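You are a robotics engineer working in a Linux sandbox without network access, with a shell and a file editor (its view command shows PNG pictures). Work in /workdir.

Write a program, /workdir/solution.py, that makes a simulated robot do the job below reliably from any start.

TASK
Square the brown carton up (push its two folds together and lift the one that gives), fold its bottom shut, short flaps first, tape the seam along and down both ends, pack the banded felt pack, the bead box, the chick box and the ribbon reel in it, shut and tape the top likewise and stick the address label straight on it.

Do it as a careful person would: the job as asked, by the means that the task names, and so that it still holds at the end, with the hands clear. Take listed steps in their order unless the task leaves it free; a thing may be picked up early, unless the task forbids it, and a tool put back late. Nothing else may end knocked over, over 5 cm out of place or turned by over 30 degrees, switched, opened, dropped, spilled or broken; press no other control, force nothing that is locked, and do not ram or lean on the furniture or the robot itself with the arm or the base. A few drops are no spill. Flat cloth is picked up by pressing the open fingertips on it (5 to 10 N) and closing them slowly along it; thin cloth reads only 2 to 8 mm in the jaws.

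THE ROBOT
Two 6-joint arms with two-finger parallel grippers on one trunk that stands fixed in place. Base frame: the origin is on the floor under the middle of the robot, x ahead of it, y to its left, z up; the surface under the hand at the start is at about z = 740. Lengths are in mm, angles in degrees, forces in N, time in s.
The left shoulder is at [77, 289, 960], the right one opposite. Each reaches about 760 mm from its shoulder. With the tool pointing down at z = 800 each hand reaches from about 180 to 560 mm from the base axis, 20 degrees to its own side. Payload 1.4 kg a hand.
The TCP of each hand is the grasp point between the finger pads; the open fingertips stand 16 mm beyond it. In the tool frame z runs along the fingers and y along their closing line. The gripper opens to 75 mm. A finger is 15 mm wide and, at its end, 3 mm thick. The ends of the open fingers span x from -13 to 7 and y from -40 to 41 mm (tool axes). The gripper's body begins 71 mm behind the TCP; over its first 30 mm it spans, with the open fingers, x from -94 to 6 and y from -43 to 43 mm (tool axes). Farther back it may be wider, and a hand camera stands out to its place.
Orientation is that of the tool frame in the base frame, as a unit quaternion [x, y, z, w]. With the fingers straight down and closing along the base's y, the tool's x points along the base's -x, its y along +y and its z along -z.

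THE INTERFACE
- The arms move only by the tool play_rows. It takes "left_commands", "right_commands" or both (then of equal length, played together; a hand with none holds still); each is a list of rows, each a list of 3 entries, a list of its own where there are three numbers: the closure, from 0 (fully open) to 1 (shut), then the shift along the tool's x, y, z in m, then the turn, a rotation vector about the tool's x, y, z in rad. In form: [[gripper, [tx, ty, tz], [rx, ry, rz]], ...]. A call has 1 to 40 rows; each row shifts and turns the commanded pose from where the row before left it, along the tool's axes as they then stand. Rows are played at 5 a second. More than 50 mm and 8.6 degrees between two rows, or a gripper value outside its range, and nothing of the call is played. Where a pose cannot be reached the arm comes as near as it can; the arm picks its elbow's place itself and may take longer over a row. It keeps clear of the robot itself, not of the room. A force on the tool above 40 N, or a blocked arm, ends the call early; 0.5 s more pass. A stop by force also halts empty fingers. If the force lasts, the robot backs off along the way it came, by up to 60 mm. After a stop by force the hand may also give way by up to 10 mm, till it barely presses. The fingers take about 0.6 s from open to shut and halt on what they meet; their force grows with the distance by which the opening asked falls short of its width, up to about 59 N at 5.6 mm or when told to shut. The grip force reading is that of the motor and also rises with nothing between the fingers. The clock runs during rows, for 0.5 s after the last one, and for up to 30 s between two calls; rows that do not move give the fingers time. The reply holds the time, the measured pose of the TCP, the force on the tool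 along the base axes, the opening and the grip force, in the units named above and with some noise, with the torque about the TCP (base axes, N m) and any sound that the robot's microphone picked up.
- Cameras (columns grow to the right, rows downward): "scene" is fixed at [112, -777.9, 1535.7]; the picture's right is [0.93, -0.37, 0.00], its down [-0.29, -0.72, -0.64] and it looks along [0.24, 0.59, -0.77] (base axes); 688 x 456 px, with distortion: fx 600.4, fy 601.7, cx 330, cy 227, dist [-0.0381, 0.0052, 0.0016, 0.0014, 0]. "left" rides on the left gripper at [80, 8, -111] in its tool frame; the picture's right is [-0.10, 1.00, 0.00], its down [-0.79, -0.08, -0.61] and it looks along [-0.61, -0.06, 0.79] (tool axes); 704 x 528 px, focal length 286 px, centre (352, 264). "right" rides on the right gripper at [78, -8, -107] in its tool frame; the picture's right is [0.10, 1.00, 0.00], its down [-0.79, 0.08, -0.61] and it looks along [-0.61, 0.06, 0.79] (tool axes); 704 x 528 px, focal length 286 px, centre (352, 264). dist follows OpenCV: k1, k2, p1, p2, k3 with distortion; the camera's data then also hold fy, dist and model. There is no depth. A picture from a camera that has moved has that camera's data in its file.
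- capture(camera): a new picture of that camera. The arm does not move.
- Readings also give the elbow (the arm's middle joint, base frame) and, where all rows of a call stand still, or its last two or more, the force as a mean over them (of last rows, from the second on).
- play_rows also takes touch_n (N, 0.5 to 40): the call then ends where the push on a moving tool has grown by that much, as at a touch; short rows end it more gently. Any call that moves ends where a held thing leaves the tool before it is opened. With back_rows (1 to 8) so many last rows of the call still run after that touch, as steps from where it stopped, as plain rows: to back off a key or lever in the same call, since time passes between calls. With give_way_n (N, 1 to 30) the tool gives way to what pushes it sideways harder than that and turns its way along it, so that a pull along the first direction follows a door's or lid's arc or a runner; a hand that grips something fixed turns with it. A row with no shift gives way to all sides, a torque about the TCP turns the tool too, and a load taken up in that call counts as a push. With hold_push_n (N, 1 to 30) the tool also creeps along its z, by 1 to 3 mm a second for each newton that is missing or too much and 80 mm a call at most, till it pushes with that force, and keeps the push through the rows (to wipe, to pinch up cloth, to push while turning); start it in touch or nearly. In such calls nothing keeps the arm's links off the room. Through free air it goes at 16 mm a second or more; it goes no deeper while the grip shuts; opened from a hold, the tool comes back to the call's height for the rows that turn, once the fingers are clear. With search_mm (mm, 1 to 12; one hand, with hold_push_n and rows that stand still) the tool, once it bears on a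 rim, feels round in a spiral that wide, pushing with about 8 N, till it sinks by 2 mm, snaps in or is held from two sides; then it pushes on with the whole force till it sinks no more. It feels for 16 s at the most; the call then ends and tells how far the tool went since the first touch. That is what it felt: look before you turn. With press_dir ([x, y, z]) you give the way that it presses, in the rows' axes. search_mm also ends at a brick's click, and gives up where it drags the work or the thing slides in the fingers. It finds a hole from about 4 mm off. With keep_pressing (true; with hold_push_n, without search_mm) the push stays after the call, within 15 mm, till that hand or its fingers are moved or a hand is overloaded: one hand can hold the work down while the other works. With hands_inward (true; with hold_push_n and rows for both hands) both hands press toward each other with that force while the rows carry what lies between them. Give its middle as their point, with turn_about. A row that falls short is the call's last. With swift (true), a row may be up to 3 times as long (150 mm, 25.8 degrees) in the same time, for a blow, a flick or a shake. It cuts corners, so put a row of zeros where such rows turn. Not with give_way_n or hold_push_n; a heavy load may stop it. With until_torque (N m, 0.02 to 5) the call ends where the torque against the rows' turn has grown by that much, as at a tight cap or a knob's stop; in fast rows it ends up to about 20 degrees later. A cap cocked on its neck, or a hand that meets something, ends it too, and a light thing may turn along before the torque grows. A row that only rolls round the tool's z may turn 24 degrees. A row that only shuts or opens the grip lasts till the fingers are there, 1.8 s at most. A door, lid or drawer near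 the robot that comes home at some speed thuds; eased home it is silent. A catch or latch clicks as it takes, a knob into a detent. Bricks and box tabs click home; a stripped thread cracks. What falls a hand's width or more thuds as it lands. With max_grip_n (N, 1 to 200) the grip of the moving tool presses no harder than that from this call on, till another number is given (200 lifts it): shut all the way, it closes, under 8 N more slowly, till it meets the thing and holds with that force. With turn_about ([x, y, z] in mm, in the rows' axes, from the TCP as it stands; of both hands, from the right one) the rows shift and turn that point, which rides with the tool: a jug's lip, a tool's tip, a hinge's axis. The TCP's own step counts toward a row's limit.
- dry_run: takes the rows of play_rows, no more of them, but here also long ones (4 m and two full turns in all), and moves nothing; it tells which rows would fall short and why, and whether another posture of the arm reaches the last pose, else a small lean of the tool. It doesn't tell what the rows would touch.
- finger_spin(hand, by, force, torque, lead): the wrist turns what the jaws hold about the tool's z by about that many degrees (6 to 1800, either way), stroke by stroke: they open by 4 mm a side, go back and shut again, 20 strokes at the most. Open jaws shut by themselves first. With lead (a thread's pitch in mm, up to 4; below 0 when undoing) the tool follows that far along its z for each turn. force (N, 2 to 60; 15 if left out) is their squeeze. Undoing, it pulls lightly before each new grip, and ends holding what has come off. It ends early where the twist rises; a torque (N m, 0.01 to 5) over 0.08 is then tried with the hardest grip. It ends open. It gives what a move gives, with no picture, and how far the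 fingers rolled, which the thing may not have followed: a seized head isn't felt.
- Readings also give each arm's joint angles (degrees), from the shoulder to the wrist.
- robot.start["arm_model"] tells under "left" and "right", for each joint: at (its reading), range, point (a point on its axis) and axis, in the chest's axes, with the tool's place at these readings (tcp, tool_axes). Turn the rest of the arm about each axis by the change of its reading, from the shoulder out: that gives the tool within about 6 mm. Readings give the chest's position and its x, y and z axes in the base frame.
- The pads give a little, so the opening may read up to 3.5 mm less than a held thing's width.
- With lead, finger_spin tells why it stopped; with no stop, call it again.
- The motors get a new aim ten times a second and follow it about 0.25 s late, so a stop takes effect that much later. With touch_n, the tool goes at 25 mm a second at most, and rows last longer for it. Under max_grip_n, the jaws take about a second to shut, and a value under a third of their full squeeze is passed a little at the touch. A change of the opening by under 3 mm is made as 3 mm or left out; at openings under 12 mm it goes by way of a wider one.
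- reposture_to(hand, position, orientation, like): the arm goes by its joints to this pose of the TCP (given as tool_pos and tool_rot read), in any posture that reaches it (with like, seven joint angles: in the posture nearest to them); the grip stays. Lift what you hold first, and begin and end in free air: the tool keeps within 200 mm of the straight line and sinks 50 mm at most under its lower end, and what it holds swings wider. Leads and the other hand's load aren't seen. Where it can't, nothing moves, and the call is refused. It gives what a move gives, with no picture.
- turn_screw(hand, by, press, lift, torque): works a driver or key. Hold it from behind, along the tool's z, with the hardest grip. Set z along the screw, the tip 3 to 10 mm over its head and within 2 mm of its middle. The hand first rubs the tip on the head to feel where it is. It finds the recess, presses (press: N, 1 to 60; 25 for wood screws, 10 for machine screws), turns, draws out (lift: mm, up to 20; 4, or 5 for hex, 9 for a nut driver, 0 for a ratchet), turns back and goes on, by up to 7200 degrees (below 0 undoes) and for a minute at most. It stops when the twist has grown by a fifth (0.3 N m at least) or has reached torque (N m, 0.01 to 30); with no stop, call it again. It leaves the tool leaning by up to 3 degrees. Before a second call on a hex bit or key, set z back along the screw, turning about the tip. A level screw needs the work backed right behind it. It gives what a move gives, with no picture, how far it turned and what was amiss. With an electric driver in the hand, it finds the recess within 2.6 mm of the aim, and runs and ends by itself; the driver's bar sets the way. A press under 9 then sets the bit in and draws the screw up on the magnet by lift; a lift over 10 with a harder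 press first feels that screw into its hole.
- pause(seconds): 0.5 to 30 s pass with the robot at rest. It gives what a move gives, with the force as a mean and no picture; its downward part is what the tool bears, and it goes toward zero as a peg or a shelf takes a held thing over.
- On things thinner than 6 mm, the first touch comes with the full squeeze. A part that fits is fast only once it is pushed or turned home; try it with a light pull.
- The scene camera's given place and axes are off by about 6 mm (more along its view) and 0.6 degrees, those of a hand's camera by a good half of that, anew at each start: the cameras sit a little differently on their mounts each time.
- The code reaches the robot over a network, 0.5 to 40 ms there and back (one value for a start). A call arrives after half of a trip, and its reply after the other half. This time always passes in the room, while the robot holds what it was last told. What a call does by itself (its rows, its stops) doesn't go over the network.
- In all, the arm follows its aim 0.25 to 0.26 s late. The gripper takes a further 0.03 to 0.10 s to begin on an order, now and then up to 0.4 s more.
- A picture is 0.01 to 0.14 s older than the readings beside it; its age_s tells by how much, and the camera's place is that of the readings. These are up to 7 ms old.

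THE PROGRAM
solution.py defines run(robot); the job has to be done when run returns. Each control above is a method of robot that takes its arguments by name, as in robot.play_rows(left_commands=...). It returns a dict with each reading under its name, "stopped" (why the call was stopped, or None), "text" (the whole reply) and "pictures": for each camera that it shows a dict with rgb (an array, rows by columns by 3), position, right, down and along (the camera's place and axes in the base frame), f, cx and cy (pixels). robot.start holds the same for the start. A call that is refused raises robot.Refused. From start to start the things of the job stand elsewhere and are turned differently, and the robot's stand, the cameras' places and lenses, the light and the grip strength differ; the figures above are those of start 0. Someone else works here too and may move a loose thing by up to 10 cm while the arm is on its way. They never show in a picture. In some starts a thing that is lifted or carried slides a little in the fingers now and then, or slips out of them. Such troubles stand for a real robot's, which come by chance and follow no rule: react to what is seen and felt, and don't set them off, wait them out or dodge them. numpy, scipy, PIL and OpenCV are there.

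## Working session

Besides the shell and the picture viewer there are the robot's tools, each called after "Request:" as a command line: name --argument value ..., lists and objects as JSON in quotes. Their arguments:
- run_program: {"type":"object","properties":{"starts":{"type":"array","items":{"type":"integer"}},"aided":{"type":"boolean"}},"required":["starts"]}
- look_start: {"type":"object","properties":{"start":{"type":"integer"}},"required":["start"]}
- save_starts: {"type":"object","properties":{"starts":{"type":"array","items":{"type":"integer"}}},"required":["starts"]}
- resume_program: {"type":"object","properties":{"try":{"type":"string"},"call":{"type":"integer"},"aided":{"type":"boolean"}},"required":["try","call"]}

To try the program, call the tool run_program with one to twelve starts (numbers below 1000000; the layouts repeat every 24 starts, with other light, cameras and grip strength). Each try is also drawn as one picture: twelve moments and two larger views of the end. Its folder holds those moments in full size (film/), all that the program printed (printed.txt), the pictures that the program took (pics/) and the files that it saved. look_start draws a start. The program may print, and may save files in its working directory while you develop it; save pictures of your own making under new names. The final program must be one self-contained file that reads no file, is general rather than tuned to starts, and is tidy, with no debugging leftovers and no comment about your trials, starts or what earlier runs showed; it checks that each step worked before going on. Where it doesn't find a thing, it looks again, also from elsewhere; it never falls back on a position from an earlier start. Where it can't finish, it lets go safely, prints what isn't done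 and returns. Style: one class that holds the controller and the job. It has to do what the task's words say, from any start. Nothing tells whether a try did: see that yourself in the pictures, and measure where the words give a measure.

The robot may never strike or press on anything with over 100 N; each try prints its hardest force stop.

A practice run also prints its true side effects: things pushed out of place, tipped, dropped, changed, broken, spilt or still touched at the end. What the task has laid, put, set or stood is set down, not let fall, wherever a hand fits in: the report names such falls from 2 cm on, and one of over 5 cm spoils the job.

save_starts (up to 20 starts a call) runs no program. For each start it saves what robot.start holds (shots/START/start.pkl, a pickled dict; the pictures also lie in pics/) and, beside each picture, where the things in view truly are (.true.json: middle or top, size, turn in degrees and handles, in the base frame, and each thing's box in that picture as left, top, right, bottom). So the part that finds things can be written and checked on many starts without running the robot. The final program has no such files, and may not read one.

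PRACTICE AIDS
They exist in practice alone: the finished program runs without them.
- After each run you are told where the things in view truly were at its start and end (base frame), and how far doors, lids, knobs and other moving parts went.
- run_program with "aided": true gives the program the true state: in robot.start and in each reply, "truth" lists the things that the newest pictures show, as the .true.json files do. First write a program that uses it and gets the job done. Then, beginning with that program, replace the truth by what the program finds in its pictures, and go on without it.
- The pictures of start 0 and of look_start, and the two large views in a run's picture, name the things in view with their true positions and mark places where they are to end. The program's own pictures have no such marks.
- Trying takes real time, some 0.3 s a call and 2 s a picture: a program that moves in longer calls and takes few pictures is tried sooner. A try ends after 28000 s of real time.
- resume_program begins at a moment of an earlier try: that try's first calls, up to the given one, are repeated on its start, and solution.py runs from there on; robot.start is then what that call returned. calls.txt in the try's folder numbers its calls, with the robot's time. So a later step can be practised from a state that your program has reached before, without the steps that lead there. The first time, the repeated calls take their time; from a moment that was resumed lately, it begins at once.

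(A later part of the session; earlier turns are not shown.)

Request:
run_program --starts '[1,7]' --aided true

```text
start 1: the program ran to its end; ended at 55 s after 39 calls; force stops 0; side effects: none; picture: runs/083_start1/film.png
truly, at the start (base frame, mm): brown carton middle [433.0, -105.0, 742.0], turned -90.0 degrees; banded felt pack middle [288.0, 242.0, 753.0], turned 80.0 degrees; brown carton inside top [391.0, -105.0, 818.0], turned -90.0 degrees; bead box middle [372.0, 131.0, 754.0], turned 160.0 degrees; chick box middle [629.0, 25.0, 757.0], turned 136.0 degrees; ribbon reel middle [415.0, 279.0, 752.0], turned 103.0 degrees; address label middle [588.0, 155.0, 815.0], turned -90.0 degrees; brown carton left bottom flap middle [351.0, -70.0, 748.0], turned to 0.0 degrees (shut 90.0, open 0.0); brown carton front bottom flap middle [347.0, -105.0, 742.0], turned to 0.0 degrees (shut 90.0, open 0.0); brown carton left wall middle [433.0, -70.0, 748.0], turned to 2.0 degrees (shut 90.0, open 0.0); brown carton back bottom flap middle [347.0, -255.0, 751.0], turned to 0.0 degrees (shut 90.0, open 0.0); brown carton back wall middle [433.0, -255.0, 751.0], turned to 178.0 degrees (shut 90.0, open 0.0); brown carton right bottom flap middle [351.0, -290.0, 744.0], turned to -0.0 degrees (shut 90.0, open 0.0); brown carton left top flap middle [515.0, -70.0, 748.0], turned to 0.0 degrees (shut 90.0, open 0.0); brown carton front top flap middle [519.0, -105.0, 742.0], turned to 0.0 degrees (shut 90.0, open 0.0); brown carton right wall middle [433.0, -290.0, 744.0], turned to 2.0 degrees (shut 90.0, open 0.0)
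truly, at the end (base frame, mm): brown carton middle [433.0, -105.0, 742.0], turned -90.0 degrees; banded felt pack middle [288.0, 242.0, 753.0], turned 80.0 degrees; brown carton inside top [391.0, -105.0, 818.0], turned -90.0 degrees; bead box middle [372.0, 131.0, 754.0], turned 160.0 degrees; chick box middle [629.0, 25.0, 757.0], turned 136.0 degrees; ribbon reel middle [415.0, 279.0, 752.0], turned 103.0 degrees; address label middle [588.0, 155.0, 815.0], turned -90.0 degrees; brown carton left bottom flap middle [351.0, -70.0, 748.0], turned to 0.0 degrees (shut 90.0, open 0.0); brown carton front bottom flap middle [347.0, -105.0, 742.0], turned to 0.0 degrees (shut 90.0, open 0.0); brown carton left wall middle [433.0, -70.0, 748.0], turned to 2.0 degrees (shut 90.0, open 0.0); brown carton left top flap middle [515.0, -70.0, 748.0], turned to 0.0 degrees (shut 90.0, open 0.0); brown carton right bottom flap middle [351.0, -290.0, 744.0], turned to -0.0 degrees (shut 90.0, open 0.0); brown carton back bottom flap middle [347.0, -255.0, 751.0], turned to 0.0 degrees (shut 90.0, open 0.0); brown carton front top flap middle [519.0, -105.0, 742.0], turned to 0.0 degrees (shut 90.0, open 0.0); brown carton right wall middle [433.0, -290.0, 744.0], turned to 2.0 degrees (shut 90.0, open 0.0); red tape gun middle [467.0, -523.0, 769.0], turned 5.0 degrees
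truly, parts that move: brown carton left bottom flap turns from 90 (shut) to 0 (open) degrees: 0 at the start, 0 to 0 on the way, 0 at the end; brown carton front bottom flap turns from 90 (shut) to 0 (open) degrees: 0 at the start, 0 to 0 on the way, 0 at the end; brown carton left wall turns from 90 (shut) to 0 (open) degrees: 2 at the start, 2 to 2 on the way, 2 at the end; brown carton back bottom flap turns from 90 (shut) to 0 (open) degrees: 0 at the start, 0 to 0 on the way, 0 at the end; brown carton back wall turns from 90 (shut) to 0 (open) degrees: 178 at the start, 178 to 178 on the way, 178 at the end; brown carton right bottom flap turns from 90 (shut) to 0 (open) degrees: -0 at the start, -0 to -0 on the way, -0 at the end; brown carton left top flap turns from 90 (shut) to 0 (open) degrees: 0 at the start, 0 to 0 on the way, 0 at the end; brown carton front top flap turns from 90 (shut) to 0 (open) degrees: 0 at the start, 0 to 0 on the way, 0 at the end

start 7: the program ran to its end; ended at 54 s after 39 calls; force stops 0; side effects: none; picture: runs/083_start7/film.png
truly, at the start (base frame, mm): banded felt pack middle [409.0, 217.0, 753.0], turned 163.0 degrees; brown carton inside top [333.0, -206.0, 818.0], turned -67.0 degrees; bead box middle [338.0, 60.0, 754.0], turned -82.0 degrees; chick box middle [555.0, 160.0, 757.0], turned -20.0 degrees; ribbon reel middle [438.0, 53.0, 752.0], turned 87.0 degrees; address label middle [630.0, 37.0, 815.0], turned -92.0 degrees; brown carton front bottom flap middle [292.0, -223.0, 742.0], turned to 0.0 degrees (shut 90.0, open 0.0); brown carton left bottom flap middle [282.0, -189.0, 748.0], turned to 0.0 degrees (shut 90.0, open 0.0); brown carton left wall middle [358.0, -157.0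, 748.0], turned to 2.0 degrees (shut 90.0, open 0.0); brown carton back bottom flap middle [350.0, -361.0, 751.0], turned to 0.0 degrees (shut 90.0, open 0.0); brown carton back wall middle [430.0, -328.0, 751.0], turned to 178.0 degrees (shut 90.0, open 0.0); brown carton right bottom flap middle [368.0, -392.0, 744.0], turned to -0.0 degrees (shut 90.0, open 0.0); brown carton left top flap middle [434.0, -125.0, 748.0], turned to 0.0 degrees (shut 90.0, open 0.0); brown carton front top flap middle [451.0, -156.0, 742.0], turned to 0.0 degrees (shut 90.0, open 0.0); brown carton back top flap middle [509.0, -294.0, 751.0], turned to 0.0 degrees (shut 90.0, open 0.0); red tape gun middle [488.0, -510.0, 769.0], turned 3.0 degrees
truly, at the end (base frame, mm): brown carton middle [371.0, -190.0, 742.0], turned -67.0 degrees; banded felt pack middle [409.0, 217.0, 753.0], turned 163.0 degrees; brown carton inside top [333.0, -206.0, 818.0], turned -67.0 degrees; bead box middle [338.0, 60.0, 754.0], turned -82.0 degrees; chick box middle [555.0, 160.0, 757.0], turned -20.0 degrees; ribbon reel middle [438.0, 53.0, 752.0], turned 87.0 degrees; address label middle [630.0, 37.0, 815.0], turned -92.0 degrees; brown carton left wall middle [358.0, -157.0, 748.0], turned to 2.0 degrees (shut 90.0, open 0.0); brown carton back bottom flap middle [350.0, -361.0, 751.0], turned to 0.0 degrees (shut 90.0, open 0.0); brown carton left top flap middle [434.0, -125.0, 748.0], turned to 0.0 degrees (shut 90.0, open 0.0); brown carton right bottom flap middle [368.0, -392.0, 744.0], turned to -0.0 degrees (shut 90.0, open 0.0); brown carton left bottom flap middle [282.0, -189.0, 748.0], turned to 0.0 degrees (shut 90.0, open 0.0); brown carton back wall middle [430.0, -328.0,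 751.0], turned to 178.0 degrees (shut 90.0, open 0.0); brown carton front top flap middle [451.0, -156.0, 742.0], turned to 0.0 degrees (shut 90.0, open 0.0); brown carton front bottom flap middle [292.0, -223.0, 742.0], turned to 0.0 degrees (shut 90.0, open 0.0); red tape gun middle [488.0, -510.0, 769.0], turned 3.0 degrees
truly, parts that move: brown carton front bottom flap turns from 90 (shut) to 0 (open) degrees: 0 at the start, 0 to 0 on the way, 0 at the end; brown carton left bottom flap turns from 90 (shut) to 0 (open) degrees: 0 at the start, 0 to 0 on the way, 0 at the end; brown carton left wall turns from 90 (shut) to 0 (open) degrees: 2 at the start, 2 to 2 on the way, 2 at the end; brown carton back bottom flap turns from 90 (shut) to 0 (open) degrees: 0 at the start, 0 to 0 on the way, 0 at the end; brown carton back wall turns from 90 (shut) to 0 (open) degrees: 178 at the start, 178 to 178 on the way, 178 at the end; brown carton right bottom flap turns from 90 (shut) to 0 (open) degrees: -0 at the start, -0 to -0 on the way, -0 at the end; brown carton left top flap turns from 90 (shut) to 0 (open) degrees: 0 at the start, 0 to 0 on the way, 0 at the end; brown carton front top flap turns from 90 (shut) to 0 (open) degrees: 0 at the start, 0 to 0 on the way, 0 at the end
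```

```bash
cd /workdir; ls -d runs/08*; cat $(./last.sh)/log.txt; d=$(./last.sh); python3 tile.py o 5 0.55 $d/r?.png $d/l?.png $d/scene.png
```

```text
runs/080_start1
runs/081_start1
runs/082_start1
runs/083_start1
runs/083_start7
  3   2.7 right 0 [0.0 0.0 0.0 0.0 0.0 0.0]
  5   4.7 right 1 [0.0 0.0 0.0 0.0 0.0 0.0]
  7   7.0 right 2 [0.0 0.0 0.0 0.0 0.0 0.0]
  9  10.0 right 3 [0.0 0.0 0.0 0.0 0.0 0.0]
 11  13.3 right 4 [0.0 0.0 0.0 0.0 0.0 0.0]
 13  18.5 right 5 [0.0 0.0 0.0 0.0 0.0 0.0]
 15  20.6 right 6 [0.0 0.0 0.0 0.0 0.0 0.0]
 17  24.4 right 7 [0.0 0.0 0.0 0.0 0.0 0.0]
 19  29.7 right 8 [0.0 0.0 0.0 0.0 0.0 0.0]
 22  33.7 left 0 [0.0 0.0 0.0 0.0 0.0 0.0]
 24  35.2 left 1 [0.0 0.0 0.0 0.0 0.0 0.0]
 26  36.6 left 2 [0.0 0.0 0.0 0.0 0.0 0.0]
 28  39.7 left 3 [0.0 0.0 0.0 0.0 0.0 0.0]
 30  43.2 left 4 [0.0 0.0 0.0 0.0 0.0 0.0]
 32  46.2 left 5 [0.0 0.0 0.0 0.0 0.0 0.0]
 34  48.1 left 6 [0.0 0.0 0.0 0.0 0.0 0.0]
 36  51.4 left 7 [0.0 0.0 0.0 0.0 0.0 0.0]
 38  53.5 left 8 [0.0 0.0 0.0 0.0 0.0 0.0]
```

View /workdir/v/o.png

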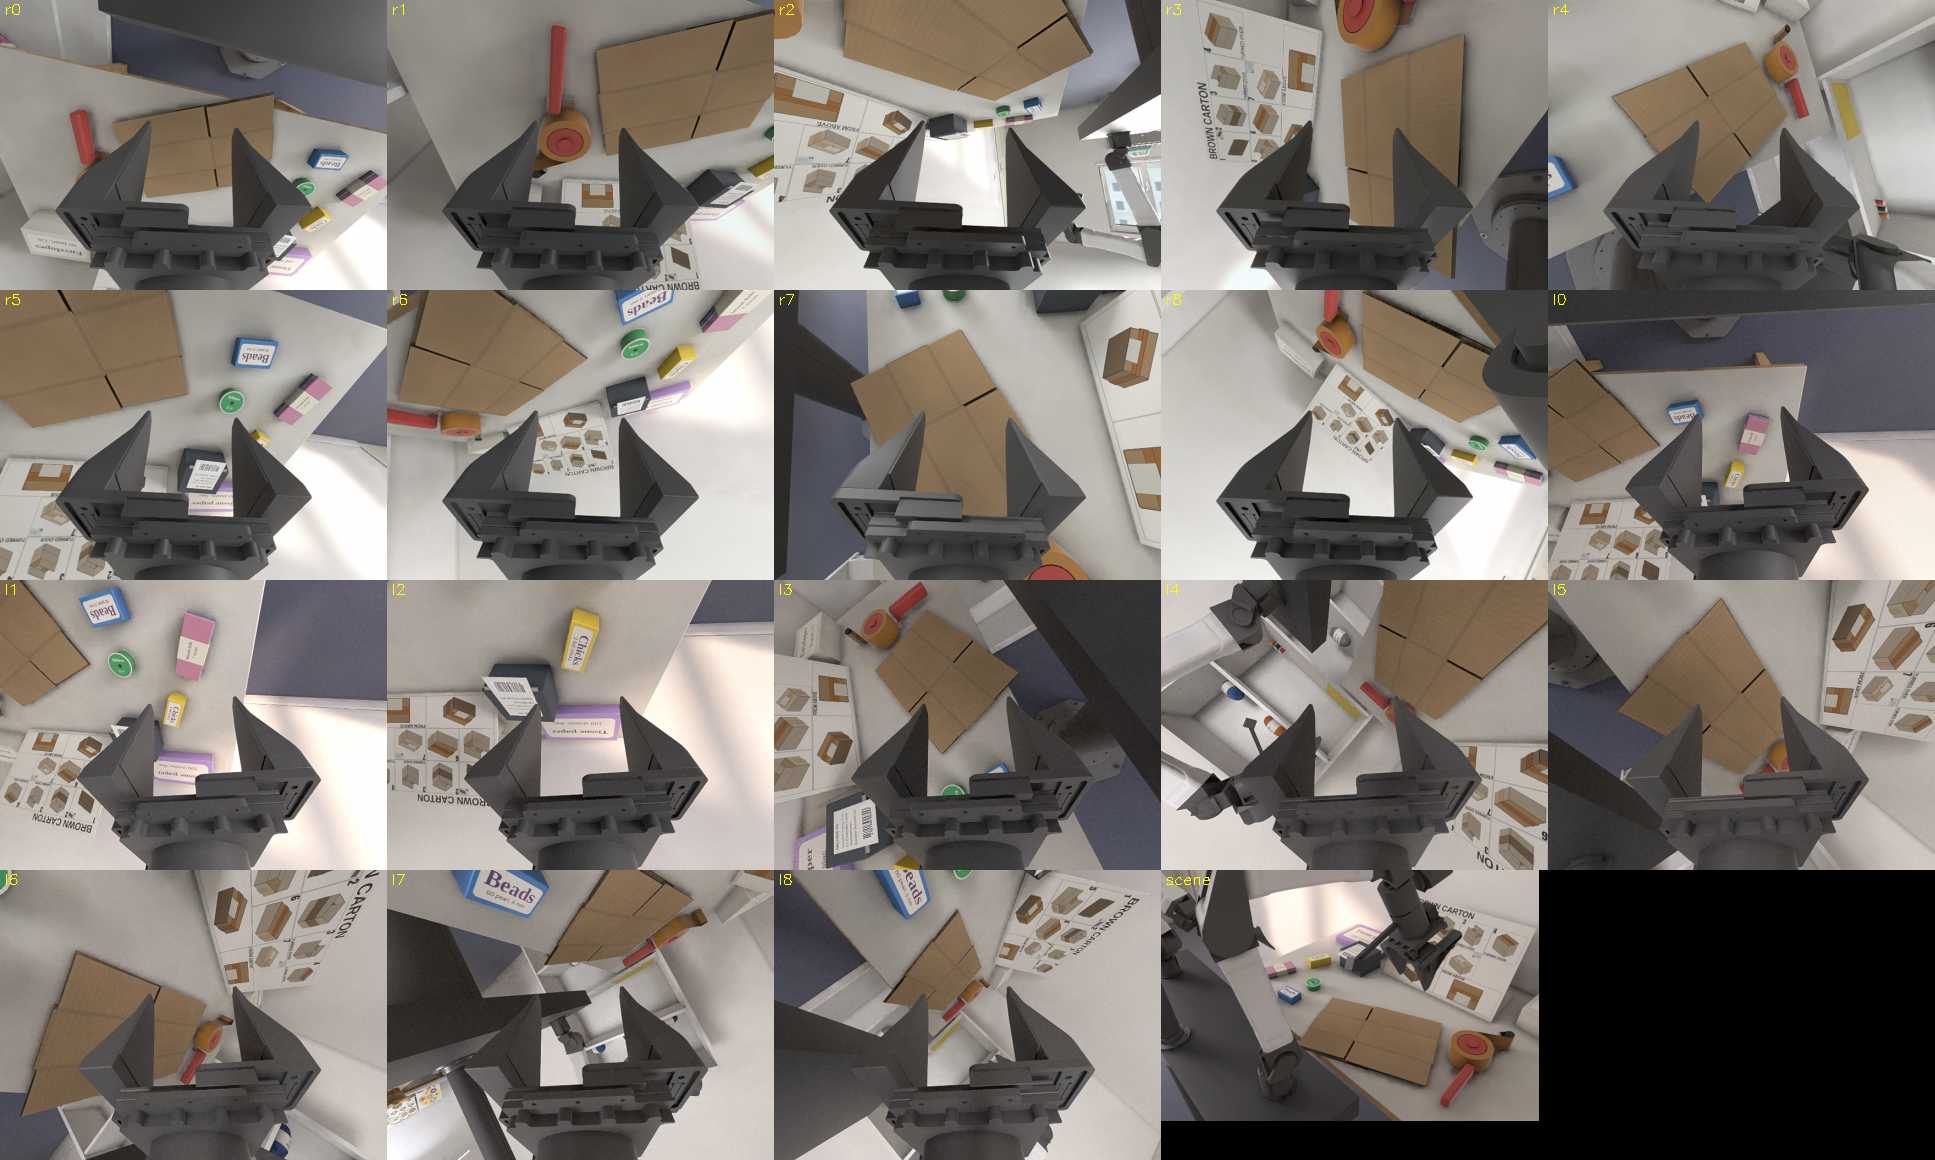

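```bash
cd /workdir; python3 tile.py o 3 3 runs/083_start7/l1.png:280,40,460,200 runs/083_start7/r5.png:470,130,650,290 runs/083_start7/l2.png:160,130,340,290 runs/083_start7/r1.png:220,190,400,350 runs/083_start7/r4.png:370,60,550,220 runs/083_start7/r5.png:290,250,470,410
```

```text
(no output)
```

View /workdir/v/o.png

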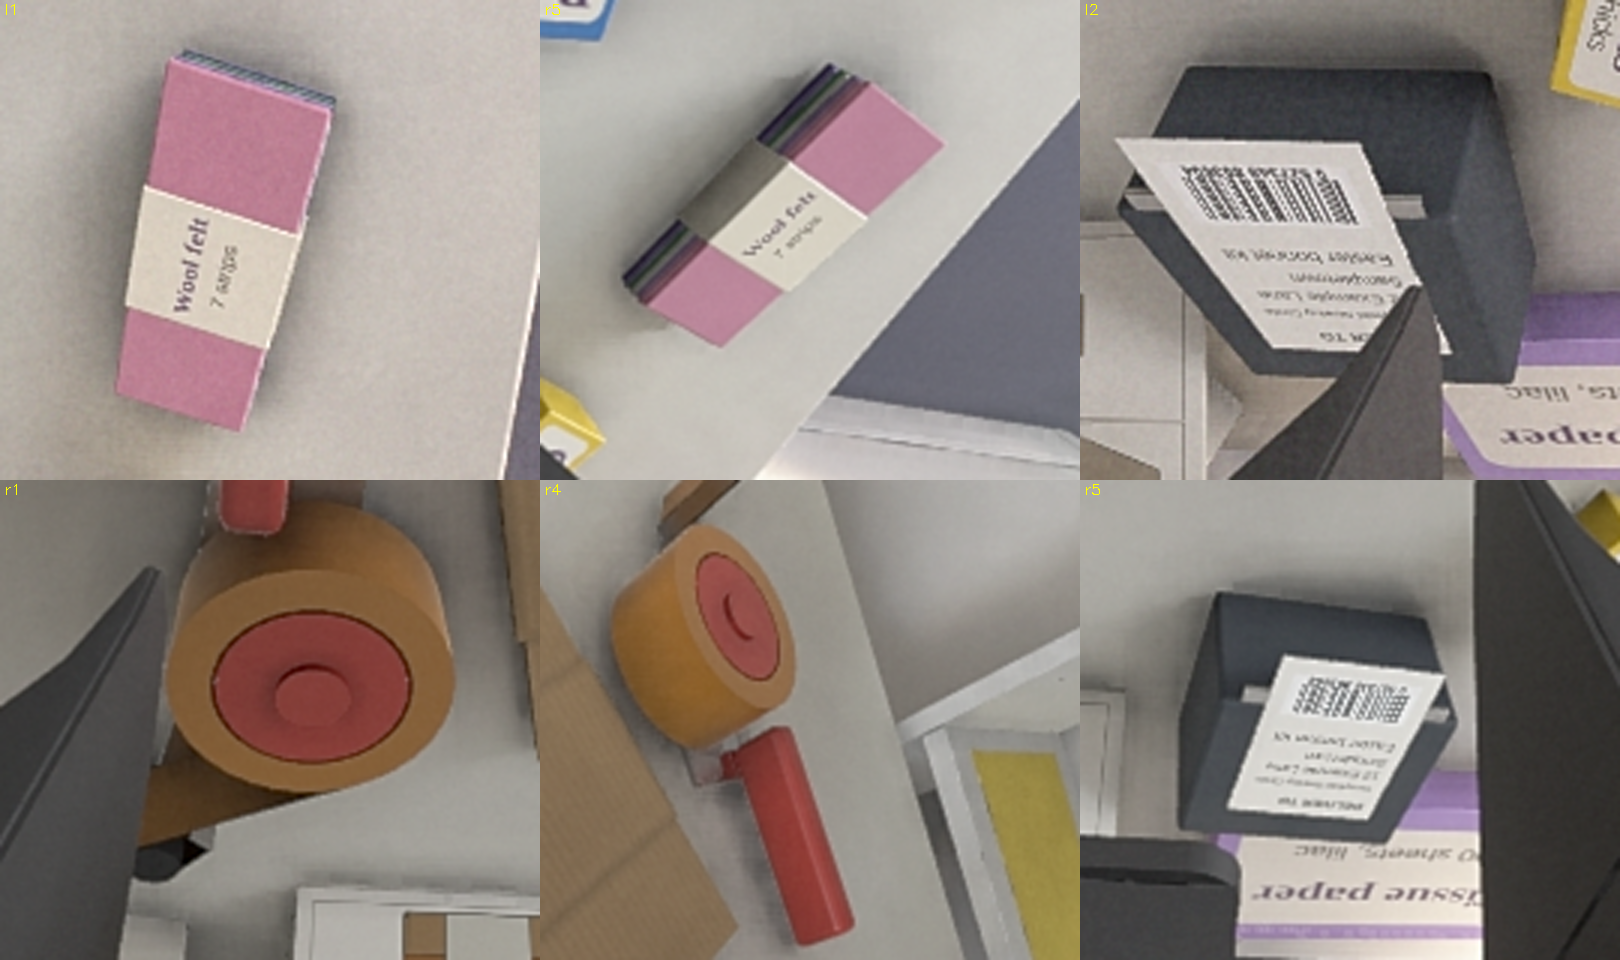

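```bash
cd /workdir; python3 - <<'E'
s=open('/workdir/src/28_sight.py').read()
a=s.index('def looks(name)'); b=s.index('def ray_gaps')
s=s[:a]+'''def looks(name):
    """Blocks for the coloured parts of a thing that keeps its shape, about the point on the table that tells its place."""
    if name == "gun":
        return disc(ROLL + (GUN_HEIGHT + 22) * Z, 36, 3) + [(vec(-228, 32, GUN_HEIGHT), np.eye(3), vec(68, 10, 16))]
    if name == "flat carton":
        return placed(panels(88, [0] * 4, [0] * 4), HALF_WIDTH * heading(2) @ np.array([X, Z, -Y]) + CARD * Z, turn(X, 90))
    if name == "felt pack":
        return [(vec(37 * side, 0, 23.5), np.eye(3), vec(17.5, 25.5, 2)) for side in (1, -1)]
    half = GOODS.get(name, FEEDER)
    return disc(half[2] * Z, half[0] - 2, half[2] - 1) if half[0] == half[1] else [(half[2] * Z, np.eye(3), half)]


def on_table(place):
    """The pose that belongs to x, y and a turn."""
    return vec(*place[:2], TABLE), turn(Z, place[2])


def rigid_model(name, place, spread=(30, 30, 20)):
    """What fit needs to know of a thing that keeps its shape."""
    blocks = looks(name)
    return dict(colour=name.replace("flat ", ""), shape=lambda p: placed(blocks, *on_table(p)), guess=vec(*place), spread=vec(*spread))


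'''+s[b:]
a=s.index('    def outline(')
s=s[:a]+'''    def rays(self, pixels):
        return unit(np.column_stack([(pixels - self.middle) / self.focal, np.ones(len(pixels))]))

    def outline(self, colour):
        """Rays, in the camera's axes, to the edge of what has a colour where nothing dark lies beyond, and just outside it."""
        contours = [c[:, 0] for c in cv2.findContours(self.mask(colour), cv2.RETR_EXTERNAL, cv2.CHAIN_APPROX_NONE)[0] if len(c) > 24]
        if not contours:
            return np.zeros((2, 0, 3))
        points = np.vstack([c[::3] for c in contours])
        tangent = np.vstack([(np.roll(c, -3, 0) - np.roll(c, 3, 0))[::3] for c in contours]) + 1e-6
        out = unit(tangent[:, ::-1] * vec(-1, 1))
        across = points[:, None] + out[:, None] * np.arange(-3, 4.1, 0.5)[:, None]
        colours = self.sample(self.rgb, across)
        step = colours[:, :2].mean(1) - colours[:, -2:].mean(1)
        inside = ((colours - colours[:, -2:].mean(1, keepdims=True)) * step[:, None]).sum(-1) / ((step ** 2).sum(-1)[:, None] + 1e-6)
        points = points + out * (np.clip(inside, 0, 1).sum(1, keepdims=True) / 2 - 3.25)
        good = (self.sample(self.value, across)[:, -1] > 0.5) & (np.linalg.norm(step, axis=1) > 0.15)
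        return np.array([self.rays(points[good]), self.rays(points[good] + out[good])])
'''
s=s.replace("FEEDER = vec(59, 60, 37.5)\n","""FEEDER = vec(59, 60, 37.5)
MAP_STEP = 4.0
MAP = np.stack(np.meshgrid(np.arange(60, 760, MAP_STEP), np.arange(-740, 460, MAP_STEP), TABLE, indexing="ij"), -1)[:, :, 0]

# How far the errors of an arm (joints, base, camera's place, camera's turn) may lie from none, and from the calibrated ones.
UNKNOWN = np.repeat([2.5, 10, 5, 0.35], [6, 3, 3, 3])
SLACK = np.repeat([0.3, 2, 0.01, 0.01], [6, 3, 3, 3])
""")
open('/workdir/src/28_sight.py','w').write(s)
E
cat > src/35_look.py <<'E'

    # ------------------------------------------------------------------ seeing

    def view(self, hand):
        """A new picture; the table in the camera's first one sets what counts as white."""
        picture = self.call("capture", camera=hand)["pictures"][hand]
        if hand not in self.white:
            view = View(hand, self.angles(hand), picture, 1)
            colours = view.sample(view.rgb, view.pixels(MAP[60:130, 60:250], self.error[hand])).reshape(-1, 3)
            colours = colours[np.ptp(colours, axis=1) < 0.22 * colours.max(1)]
            self.white[hand] = np.median(colours[colours.sum(1) > 0.7 * np.percentile(colours.sum(1), 80)], 0)
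        return View(hand, self.angles(hand), picture, self.white[hand])

    def from_above(self, views, colour, height):
        """A map of the share of the views in which each spot at a height above the table has a colour."""
        votes, seen, points = 0, 0.02, MAP + height * Z
        for view in views:
            pixels, mask = view.pixels(points, self.error[view.hand]), view.mask(colour)
            sight = view.camera(self.error[view.hand])[0] - points
            weight = unit(sight)[..., 2] ** 3 * np.nan_to_num(view.sample(mask | (1 - view.hidden()), pixels))
            votes, seen = votes + weight * np.nan_to_num(view.sample(mask, pixels)), seen + weight
        return np.float32(votes / seen)

    def search(self, views, name, turns):
        """The place and turn at which a thing's colour shows best from above, and how well."""
        model = rigid_model(name, (0, 0, 0))
        top = max(centre[2] + np.abs(axes[2]) @ half for centre, axes, half in model["shape"](model["guess"]))
        share, found = self.from_above(views, model["colour"], top - TABLE - 3), []
        spots = np.stack(np.meshgrid(*[np.arange(-80, 81) * MAP_STEP] * 2, TABLE, indexing="ij"), -1)[:, :, 0]
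        for deg in turns:
            gaps = block_gaps(spots, [(centre * vec(1, 1, 0), axes, half + 2000 * np.abs(axes[2]) ** 50)
                                      for centre, axes, half in model["shape"]((0, 0, deg))])
            inside, ring = gaps < 2, (gaps > 8) & (gaps < 30)
            score = cv2.filter2D(share, -1, inside / inside.sum() - 0.7 * ring / ring.sum(), borderType=cv2.BORDER_CONSTANT)
            found.append((score.max(), vec(*MAP.reshape(-1, 3)[score.argmax(), :2], deg)))
        return max(found, key=lambda pair: pair[0])

    def fit(self, views, models, slack, gates, hints=()):
        """Fit things to the outlines in some views, and with them the errors of the arms that took the views.

        A model holds a colour, a function that gives blocks, a guess of its arguments and how far they may be off.
        Gates tell, in falling order, by how many pixels an outline may miss. A hint gives residuals of an arm's errors.
        Tells for each thing its arguments and how many points of outline agree with it.
        """
        hands = {view.hand for view in views}
        state = {**{name: model["guess"] for name, model in models.items()}, **{hand: self.calibration[hand] for hand in hands}}
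        guess, spread = dict(state), {**{name: model["spread"] for name, model in models.items()}, **dict.fromkeys(hands, slack)}
        edges = {name: [view.outline(model["colour"]) for view in views] for name, model in models.items()}
        owner = {name: np.repeat(np.arange(len(views)), [edge.shape[1] for edge in edges[name]]) for name in models}
        edges = {name: np.concatenate(edges[name], 1) for name in models}

        def misses(state, chosen, side=0):
            origins, axes = (np.array(part) for part in zip(*[view.camera(state[view.hand]) for view in views]))
            return [views[0].focal * ray_gaps(origins[owner[name][some]], apply(axes[owner[name][some]], edges[name][side, some]),
                                              models[name]["shape"](state[name])) for name, some in chosen.items()]

        def residuals(state):
            return np.concatenate([weights * np.concatenate(misses(state, chosen))] + [hint(state) for hint in hints]
                                  + [(state[key] - guess[key]) / spread[key] for key in state])

        every = {name: np.arange(len(owner[name])) for name in models}
        for gate in gates:
            chosen, weights = {}, []
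            for name, miss, outer in zip(models, misses(state, every), misses(state, every, 1)):
                some = np.flatnonzero((np.abs(miss) < 2.5 * gate) & (outer - miss > 0.5))
                chosen[name] = some = some[::1 + len(some) // 500]
                trust = 1 / (1 + (miss[some] / gate) ** 2) ** 2
                total = np.bincount(owner[name][some], trust, len(views))[owner[name][some]]
                weights.append(np.sqrt(trust * np.minimum(8 / total, 0.5)) / max(0.7, gate / 6))
            weights, free = np.concatenate(weights), [(key, step) for key in state for step in np.diag(spread[key]) if step.max() > 0.02]
            now = residuals(state)
            slopes = np.array([residuals({**state, key: state[key] + step / 100}) - now for key, step in free]).T * 100
            for (key, step), amount in zip(free, np.linalg.lstsq(slopes, -now, rcond=None)[0]):
                state[key] = state[key] + amount * step
        self.error = {**self.error, **{hand: state[hand] for hand in hands}}
        return {name: (state[name], np.sum((np.abs(miss) < 1.5) & (outer - miss > 0.5)))
                for name, miss, outer in zip(models, misses(state, every), misses(state, every, 1))}
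E
cat > per.py <<'E'
"offline perception helpers"
from x3 import *
import re as _re
NAMES={'flat carton':'brown carton','gun':'red tape gun','feeder':'address label','felt pack':'banded felt pack','bead box':'bead box','chick box':'chick box','ribbon reel':'ribbon reel'}
def load(d,pat='[lr][0-9].pkl'):
    g=Dev(None,None,at=1); V=[]; T={}
    for f in sorted(glob.glob(d+'/'+pat)):
        D=pickle.load(open(f,'rb')); h={'l':'left','r':'right'}[os.path.basename(f)[0]]
        g.call=lambda *a,**k:dict(pictures={h:D['pic']}); g.angles=lambda hh:D['q'][hh]
        V.append(g.view(h)); T.update({t['name']:t for t in D['truth'] or []})
    del g.call,g.angles
    P={}
    for n,m in NAMES.items():
        if m in T:
            t=T[m]; p=A(*t['centre'][:2],t['yaw']); R=turn(Z,t['yaw'])[:2,:2]
            if n=='gun': p[:2]+=R@A(141.5,-49.5)
            if n=='feeder': p[:2]+=R@A(0,26)
            P[n]=p
    if 'flat carton' not in P:
        a,b=A(*T['brown carton front bottom flap']['pivot']),A(*T['brown carton front top flap']['pivot']); P['flat carton']=A(*((a+b)/2)[:2],arctan(*(b-a)[1::-1])-90)
    return g,V,P
def draw(g,v,models,res,scale=1):
    im=np.uint8(np.clip(v.rgb*150,0,255))[...,::-1].copy()
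    if scale!=1: im=cv2.resize(im,None,fx=scale,fy=scale,interpolation=cv2.INTER_CUBIC)
    o,ax=v.camera(g.error[v.hand])
    for n,m in models.items():
        B=m['shape'](res[n][0]); e=v.outline(m['colour'])
        for c,R,h in B:
            S=np.array(np.meshgrid(*[(-1,1)]*3)).reshape(3,-1).T; Pw=c+(S*h)@R.T
            if ((Pw-o)@ax[:,2]).min()<20: continue
            u=(v.pixels(Pw,g.error[v.hand])+.5)*scale-.5
            cv2.polylines(im,[cv2.convexHull(np.int32(u*16))],True,(255,255,0),1,cv2.LINE_AA,4)
        if e.shape[1]:
            miss=286*ray_gaps(np.tile(o,(e.shape[1],1)),e[0]@ax.T,B); u=(v.middle+v.focal*e[0,:,:2]/e[0,:,2:]+.5)*scale-.5
            for p,mm in zip(u,miss): cv2.circle(im,tuple(int(round(x)) for x in p),1,(0,200,0) if abs(mm)<1.5 else (0,0,255) if mm>0 else (255,0,255),-1)
    return im
def sheet(ims,cols,name='o',scale=1):
    ims=ims+[ims[0]*0]*(-len(ims)%cols); im=np.vstack([np.hstack(ims[i:i+cols]) for i in range(0,len(ims),cols)])
    cv2.imwrite('/workdir/v/%s.png'%name,cv2.resize(im,None,fx=scale,fy=scale,interpolation=cv2.INTER_AREA))
E
cat > /tmp/t1.py <<'E'
import sys; sys.path.insert(0,'/workdir')
from per import *
for st in(1,7):
    g,V,P=load('/workdir/runs/083_start%d'%st); print(g.white); t=time.time()
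    sc,p=g.search(V,'flat carton',range(-180,0,10)); print(sc,p,P['flat carton'],time.time()-t)
    M={'flat carton':rigid_model('flat carton',p)}
    R=g.fit(V,M,UNKNOWN,(20,14,10,7,5,3,2,1.5)); print(R,time.time()-t)
    for h in SIDE: print(f1(g.error[h]))
    M={'flat carton':rigid_model('flat carton',R['flat carton'][0])}
    for n in NAMES:
        if n!='flat carton':
            sc,p=g.search(V,n,{'gun':range(-40,41,8),'feeder':range(-130,-49,10),'ribbon reel':[0]}.get(n,range(0,180,15))); M[n]=rigid_model(n,p); print(n,'%.2f'%sc,f0(p),f0(P[n]))
    print(time.time()-t)
    R=g.fit(V,M,UNKNOWN,(20,14,10,7,5,3,2,1.5,1.5)); print(time.time()-t)
    for n in R: print(n,f1(R[n][0]-P[n]),R[n][1])
    for h in SIDE: print(f1(g.error[h]))
sheet([draw(g,v,M,R)[:380] for v in V[::2]],3,scale=.9)
E
OMP_NUM_THREADS=1 python3 /tmp/t1.py
```

```text
{'left': array([182.6875 , 176.375  , 171.07812], dtype=float32), 'right': array([168.39062, 166.90625, 160.28125], dtype=float32)}
0.7835801 [ 424. -116.  -90.] [ 433. -105.  -90.] 0.32184338569641113
{'flat carton': (array([445.24158399, -96.03188759, -88.64608294]), np.int64(2694))} 1.483163595199585
[-1.4 1.8 0.3 -2.1 -0.3 0.6 2.9 2.4 11.3 -0.9 -1.8 -1.3 -0.1 0.0 0.0]
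[1.4 0.6 0.2 -6.2 0.5 0.9 -4.5 -1.9 4.7 0.4 1.1 4.2 -0.0 -0.6 0.0]
gun 0.69 [628 -568 0] [612 -560 5]
feeder 0.23 [628 168 -90] [614 155 -90]
felt pack 0.80 [292 248 75] [288 242 80]
bead box 0.29 [364 136 105] [372 131 160]
chick box 0.48 [604 44 105] [629 25 136]
ribbon reel 0.71 [420 288 0] [415 279 103]
2.5282623767852783
5.0524067878723145
flat carton [18.5 13.1 1.3] 2562
gun [30.6 13.5 1.5] 511
feeder [23.8 18.1 1.1] 251
felt pack [11.8 10.9 0.9] 153
bead box [8.8 9.2 -50.0] 53
chick box [18.3 18.4 1.3] 147
ribbon reel [11.5 13.6 -98.7] 88
[-1.3 2.0 0.1 -2.0 -0.1 0.6 9.5 6.7 12.0 -0.3 -1.1 -2.0 0.1 -0.1 -0.0]
[1.7 0.9 0.7 -6.8 0.5 1.1 2.9 0.1 7.4 1.1 1.6 2.2 0.0 -0.6 -0.0]
{'left': array([141.65723, 134.8042 , 126.50586], dtype=float32), 'right': array([154.79199, 152.19629, 144.36523], dtype=float32)}
0.776414 [ 376. -196.  -70.] [ 371. -190.  -67.] 0.30919766426086426
{'flat carton': (array([ 368.38885606, -193.91257038,  -67.30272951]), np.int64(2031))} 1.4021296501159668
[0.1 1.3 -0.1 -2.2 0.0 2.6 -4.2 -0.0 0.2 -2.6 3.3 -5.0 0.1 -0.6 -0.1]
[0.4 0.5 1.4 0.2 2.8 -5.5 9.3 5.2 5.6 -1.3 0.9 1.9 -0.1 -0.4 -0.1]
gun 0.72 [628 -564 0] [632 -552 3]
feeder 0.23 [128 -268 -120] [656 36 -92]
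felt pack 0.76 [408 212 165] [409 217 163]
bead box 0.24 [336 56 90] [338 60 -82]
chick box 0.28 [520 148 120] [555 160 -20]
ribbon reel 0.71 [440 48 0] [438 53 87]
2.3884761333465576
4.9341254234313965
flat carton [0.9 2.7 -0.7] 1842
gun [0.3 -5.4 -0.5] 537
feeder [-528.0 -304.1 -28.0] 0
felt pack [6.1 2.9 -1.1] 240
bead box [4.6 3.4 178.7] 414
chick box [1.1 -6.2 165.1] 129
ribbon reel [4.3 1.8 -93.0] 179
[0.6 1.4 0.6 -2.8 0.2 2.9 4.1 9.3 8.2 -4.3 0.7 -4.0 -0.1 -0.5 -0.1]
[0.2 1.4 1.2 -0.3 2.7 -5.2 9.5 9.3 11.7 2.5 0.7 3.7 -0.2 -0.7 -0.2]
```

View /workdir/v/o.png

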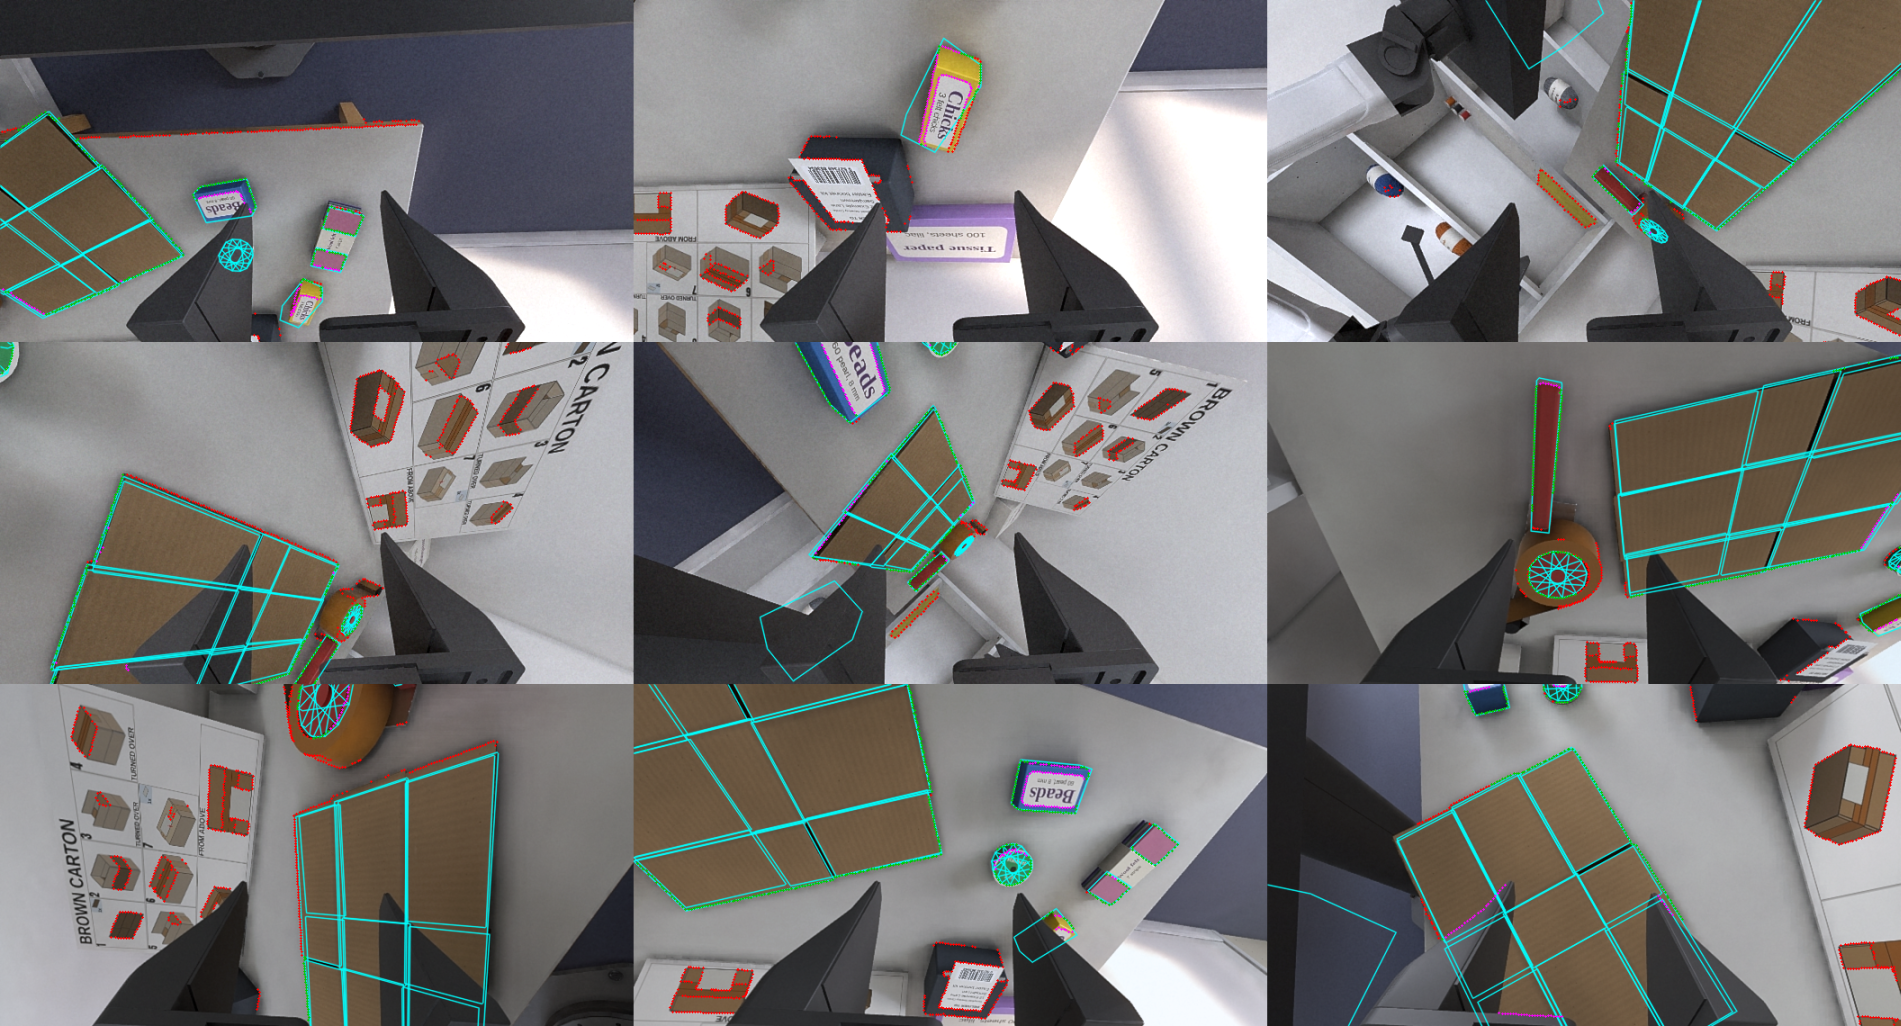

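Request:
run_program --starts '[0,2,3,4,5,6,8,9,10,11,12]' --aided true

```text
start 0: the program ran to its end; ended at 54 s after 39 calls; force stops 0; side effects: none; picture: runs/084_start0/film.png
truly, at the start (base frame, mm): brown carton middle [300.0, -190.0, 742.0], turned -86.0 degrees; banded felt pack middle [349.0, 176.0, 753.0], turned -172.0 degrees; brown carton inside top [258.0, -193.0, 818.0], turned -86.0 degrees; bead box middle [233.0, 40.0, 754.0], turned -6.0 degrees; chick box middle [382.0, 21.0, 757.0], turned -13.0 degrees; ribbon reel middle [187.0, 201.0, 752.0], turned 100.0 degrees; address label middle [488.0, 105.0, 815.0], turned -90.0 degrees; brown carton left wall middle [297.0, -155.0, 748.0], turned to 2.0 degrees (shut 90.0, open 0.0); brown carton front top flap middle [386.0, -184.0, 742.0], turned to 0.0 degrees (shut 90.0, open 0.0); brown carton left top flap middle [380.0, -149.0, 748.0], turned to 0.0 degrees (shut 90.0, open 0.0); brown carton back wall middle [310.0, -340.0, 751.0], turned to 178.0 degrees (shut 90.0, open 0.0); brown carton back top flap middle [396.0, -334.0, 751.0], turned to 0.0 degrees (shut 90.0, open 0.0); brown carton left bottom flap middle [215.0, -160.0, 748.0], turned to 0.0 degrees (shut 90.0, open 0.0); brown carton front bottom flap middle [214.0, -196.0, 742.0], turned to 0.0 degrees (shut 90.0, open 0.0); brown carton back bottom flap middle [223.0, -345.0, 751.0], turned to 0.0 degrees (shut 90.0, open 0.0); brown carton right wall middle [312.0, -375.0, 744.0], turned to 2.0 degrees (shut 90.0, open 0.0)
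truly, at the end (base frame, mm): brown carton middle [300.0, -190.0, 742.0], turned -86.0 degrees; banded felt pack middle [349.0, 176.0, 753.0], turned -172.0 degrees; brown carton inside top [258.0, -193.0, 818.0], turned -86.0 degrees; bead box middle [233.0, 40.0, 754.0], turned -6.0 degrees; chick box middle [382.0, 21.0, 757.0], turned -13.0 degrees; ribbon reel middle [187.0, 201.0, 752.0], turned 100.0 degrees; address label middle [488.0, 105.0, 815.0], turned -90.0 degrees; label feeder middle [514.0, 105.0, 777.0], turned -90.0 degrees; brown carton left wall middle [297.0, -155.0, 748.0], turned to 2.0 degrees (shut 90.0, open 0.0); brown carton left top flap middle [380.0, -149.0, 748.0], turned to 0.0 degrees (shut 90.0, open 0.0); brown carton left bottom flap middle [215.0, -160.0, 748.0], turned to 0.0 degrees (shut 90.0, open 0.0); brown carton back wall middle [310.0, -340.0, 751.0], turned to 178.0 degrees (shut 90.0, open 0.0); brown carton right wall middle [312.0, -375.0, 744.0], turned to 2.0 degrees (shut 90.0, open 0.0); brown carton back top flap middle [396.0, -334.0, 751.0], turned to 0.0 degrees (shut 90.0, open 0.0); brown carton right top flap middle [394.0, -369.0, 744.0], turned to -0.0 degrees (shut 90.0, open 0.0); brown carton front top flap middle [386.0, -184.0, 742.0], turned to 0.0 degrees (shut 90.0, open 0.0)
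truly, parts that move: brown carton left wall turns from 90 (shut) to 0 (open) degrees: 2 at the start, 2 to 2 on the way, 2 at the end; brown carton front top flap turns from 90 (shut) to 0 (open) degrees: 0 at the start, 0 to 0 on the way, 0 at the end; brown carton left top flap turns from 90 (shut) to 0 (open) degrees: 0 at the start, 0 to 0 on the way, 0 at the end; brown carton back wall turns from 90 (shut) to 0 (open) degrees: 178 at the start, 178 to 178 on the way, 178 at the end; brown carton back top flap turns from 90 (shut) to 0 (open) degrees: 0 at the start, 0 to 0 on the way, 0 at the end; brown carton left bottom flap turns from 90 (shut) to 0 (open) degrees: 0 at the start, 0 to 0 on the way, 0 at the end; brown carton front bottom flap turns from 90 (shut) to 0 (open) degrees: 0 at the start, 0 to 0 on the way, 0 at the end; brown carton back bottom flap turns from 90 (shut) to 0 (open) degrees: 0 at the start, 0 to 0 on the way, 0 at the end

start 2: the program ran to its end; ended at 56 s after 39 calls; force stops 0; side effects: none; picture: runs/084_start2/film.png
truly, at the start (base frame, mm): brown carton middle [355.0, -129.0, 742.0], turned -76.0 degrees; banded felt pack middle [403.0, 106.0, 753.0], turned -8.0 degrees; brown carton inside top [314.0, -139.0, 818.0], turned -76.0 degrees; bead box middle [389.0, 236.0, 754.0], turned -91.0 degrees; chick box middle [563.0, -53.0, 757.0], turned -10.0 degrees; ribbon reel middle [288.0, 113.0, 752.0], turned 78.0 degrees; address label middle [555.0, 149.0, 815.0], turned -106.0 degrees; brown carton left bottom flap middle [267.0, -115.0, 748.0], turned to 0.0 degrees (shut 90.0, open 0.0); brown carton left wall middle [347.0, -95.0, 748.0], turned to 2.0 degrees (shut 90.0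, open 0.0); brown carton front bottom flap middle [271.0, -150.0, 742.0], turned to 0.0 degrees (shut 90.0, open 0.0); brown carton left top flap middle [427.0, -76.0, 748.0], turned to 0.0 degrees (shut 90.0, open 0.0); brown carton front top flap middle [439.0, -109.0, 742.0], turned to 0.0 degrees (shut 90.0, open 0.0); brown carton back bottom flap middle [307.0, -296.0, 751.0], turned to 0.0 degrees (shut 90.0, open 0.0); brown carton back wall middle [391.0, -275.0, 751.0], turned to 178.0 degrees (shut 90.0, open 0.0); label feeder middle [580.0, 141.0, 777.0], turned -106.0 degrees; brown carton right bottom flap middle [319.0, -329.0, 744.0], turned to -0.0 degrees (shut 90.0, open 0.0)
truly, at the end (base frame, mm): brown carton middle [355.0, -129.0, 742.0], turned -76.0 degrees; banded felt pack middle [403.0, 106.0, 753.0], turned -8.0 degrees; brown carton inside top [314.0, -139.0, 818.0], turned -76.0 degrees; bead box middle [389.0, 236.0, 754.0], turned -91.0 degrees; chick box middle [563.0, -53.0, 757.0], turned -10.0 degrees; ribbon reel middle [288.0, 113.0, 752.0], turned 78.0 degrees; brown carton left wall middle [347.0, -95.0, 748.0], turned to 2.0 degrees (shut 90.0, open 0.0); brown carton left bottom flap middle [267.0, -115.0, 748.0], turned to 0.0 degrees (shut 90.0, open 0.0); brown carton left top flap middle [427.0, -76.0, 748.0], turned to 0.0 degrees (shut 90.0, open 0.0); brown carton front bottom flap middle [271.0, -150.0, 742.0], turned to 0.0 degrees (shut 90.0, open 0.0); brown carton front top flap middle [439.0, -109.0, 742.0], turned to 0.0 degrees (shut 90.0, open 0.0); brown carton right bottom flap middle [319.0, -329.0, 744.0], turned to -0.0 degrees (shut 90.0, open 0.0); brown carton back bottom flap middle [307.0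, -296.0, 751.0], turned to 0.0 degrees (shut 90.0, open 0.0); brown carton right wall middle [399.0, -309.0, 744.0], turned to 2.0 degrees (shut 90.0, open 0.0); brown carton back wall middle [391.0, -275.0, 751.0], turned to 178.0 degrees (shut 90.0, open 0.0); red tape gun middle [481.0, -524.0, 769.0], turned 29.0 degrees
truly, parts that move: brown carton left bottom flap turns from 90 (shut) to 0 (open) degrees: 0 at the start, 0 to 0 on the way, 0 at the end; brown carton left wall turns from 90 (shut) to 0 (open) degrees: 2 at the start, 2 to 2 on the way, 2 at the end; brown carton front bottom flap turns from 90 (shut) to 0 (open) degrees: 0 at the start, 0 to 0 on the way, 0 at the end; brown carton left top flap turns from 90 (shut) to 0 (open) degrees: 0 at the start, 0 to 0 on the way, 0 at the end; brown carton front top flap turns from 90 (shut) to 0 (open) degrees: 0 at the start, 0 to 0 on the way, 0 at the end; brown carton back bottom flap turns from 90 (shut) to 0 (open) degrees: 0 at the start, 0 to 0 on the way, 0 at the end; brown carton back wall turns from 90 (shut) to 0 (open) degrees: 178 at the start, 178 to 178 on the way, 178 at the end; brown carton right bottom flap turns from 90 (shut) to 0 (open) degrees: -0 at the start, -0 to -0 on the way, -0 at the end

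start 3: the program ran to its end; ended at 55 s after 39 calls; force stops 0; side effects: none; picture: runs/084_start3/film.png
truly, at the start (base frame, mm): banded felt pack middle [374.0, 183.0, 753.0], turned 85.0 degrees; brown carton inside top [409.0, -212.0, 818.0], turned -178.0 degrees; bead box middle [194.0, 177.0, 754.0], turned 4.0 degrees; chick box middle [331.0, -30.0, 757.0], turned 91.0 degrees; ribbon reel middle [252.0, -7.0, 752.0], turned 90.0 degrees; address label middle [488.0, 55.0, 815.0], turned -90.0 degrees; brown carton back bottom flap middle [258.0, -172.0, 751.0], turned to 0.0 degrees (shut 90.0, open 0.0); brown carton back wall middle [260.0, -258.0, 751.0], turned to 178.0 degrees (shut 90.0, open 0.0); brown carton front bottom flap middle [408.0, -167.0, 742.0], turned to 0.0 degrees (shut 90.0, open 0.0); brown carton left bottom flap middle [443.0, -170.0, 748.0], turned to 0.0 degrees (shut 90.0, open 0.0); brown carton back top flap middle [263.0, -344.0, 751.0], turned to 0.0 degrees (shut 90.0, open 0.0); brown carton left wall middle [445.0, -253.0, 748.0], turned to 2.0 degrees (shut 90.0, open 0.0); label feeder middle [514.0, 55.0, 777.0], turned -90.0 degrees; brown carton front top flap middle [413.0, -340.0, 742.0], turned to 0.0 degrees (shut 90.0, open 0.0); brown carton left top flap middle [448.0, -335.0, 748.0], turned to 0.0 degrees (shut 90.0, open 0.0)
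truly, at the end (base frame, mm): banded felt pack middle [374.0, 183.0, 753.0], turned 85.0 degrees; brown carton inside top [409.0, -212.0, 818.0], turned -178.0 degrees; bead box middle [194.0, 177.0, 754.0], turned 4.0 degrees; chick box middle [331.0, -30.0, 757.0], turned 91.0 degrees; ribbon reel middle [252.0, -7.0, 752.0], turned 90.0 degrees; address label middle [488.0, 55.0, 815.0], turned -90.0 degrees; label feeder middle [514.0, 55.0, 777.0], turned -90.0 degrees; brown carton back bottom flap middle [258.0, -172.0, 751.0], turned to 0.0 degrees (shut 90.0, open 0.0); brown carton right bottom flap middle [223.0, -177.0, 744.0], turned to -0.0 degrees (shut 90.0, open 0.0); brown carton back top flap middle [263.0, -344.0, 751.0], turned to 0.0 degrees (shut 90.0, open 0.0); brown carton front top flap middle [413.0, -340.0, 742.0], turned to 0.0 degrees (shut 90.0, open 0.0); brown carton left top flap middle [448.0, -335.0, 748.0], turned to 0.0 degrees (shut 90.0, open 0.0); brown carton front bottom flap middle [408.0, -167.0, 742.0], turned to 0.0 degrees (shut 90.0, open 0.0); brown carton back wall middle [260.0, -258.0, 751.0], turned to 178.0 degrees (shut 90.0, open 0.0); brown carton left bottom flap middle [443.0, -170.0, 748.0], turned to 0.0 degrees (shut 90.0, open 0.0); brown carton left wall middle [445.0, -253.0, 748.0], turned to 2.0 degrees (shut 90.0, open 0.0)
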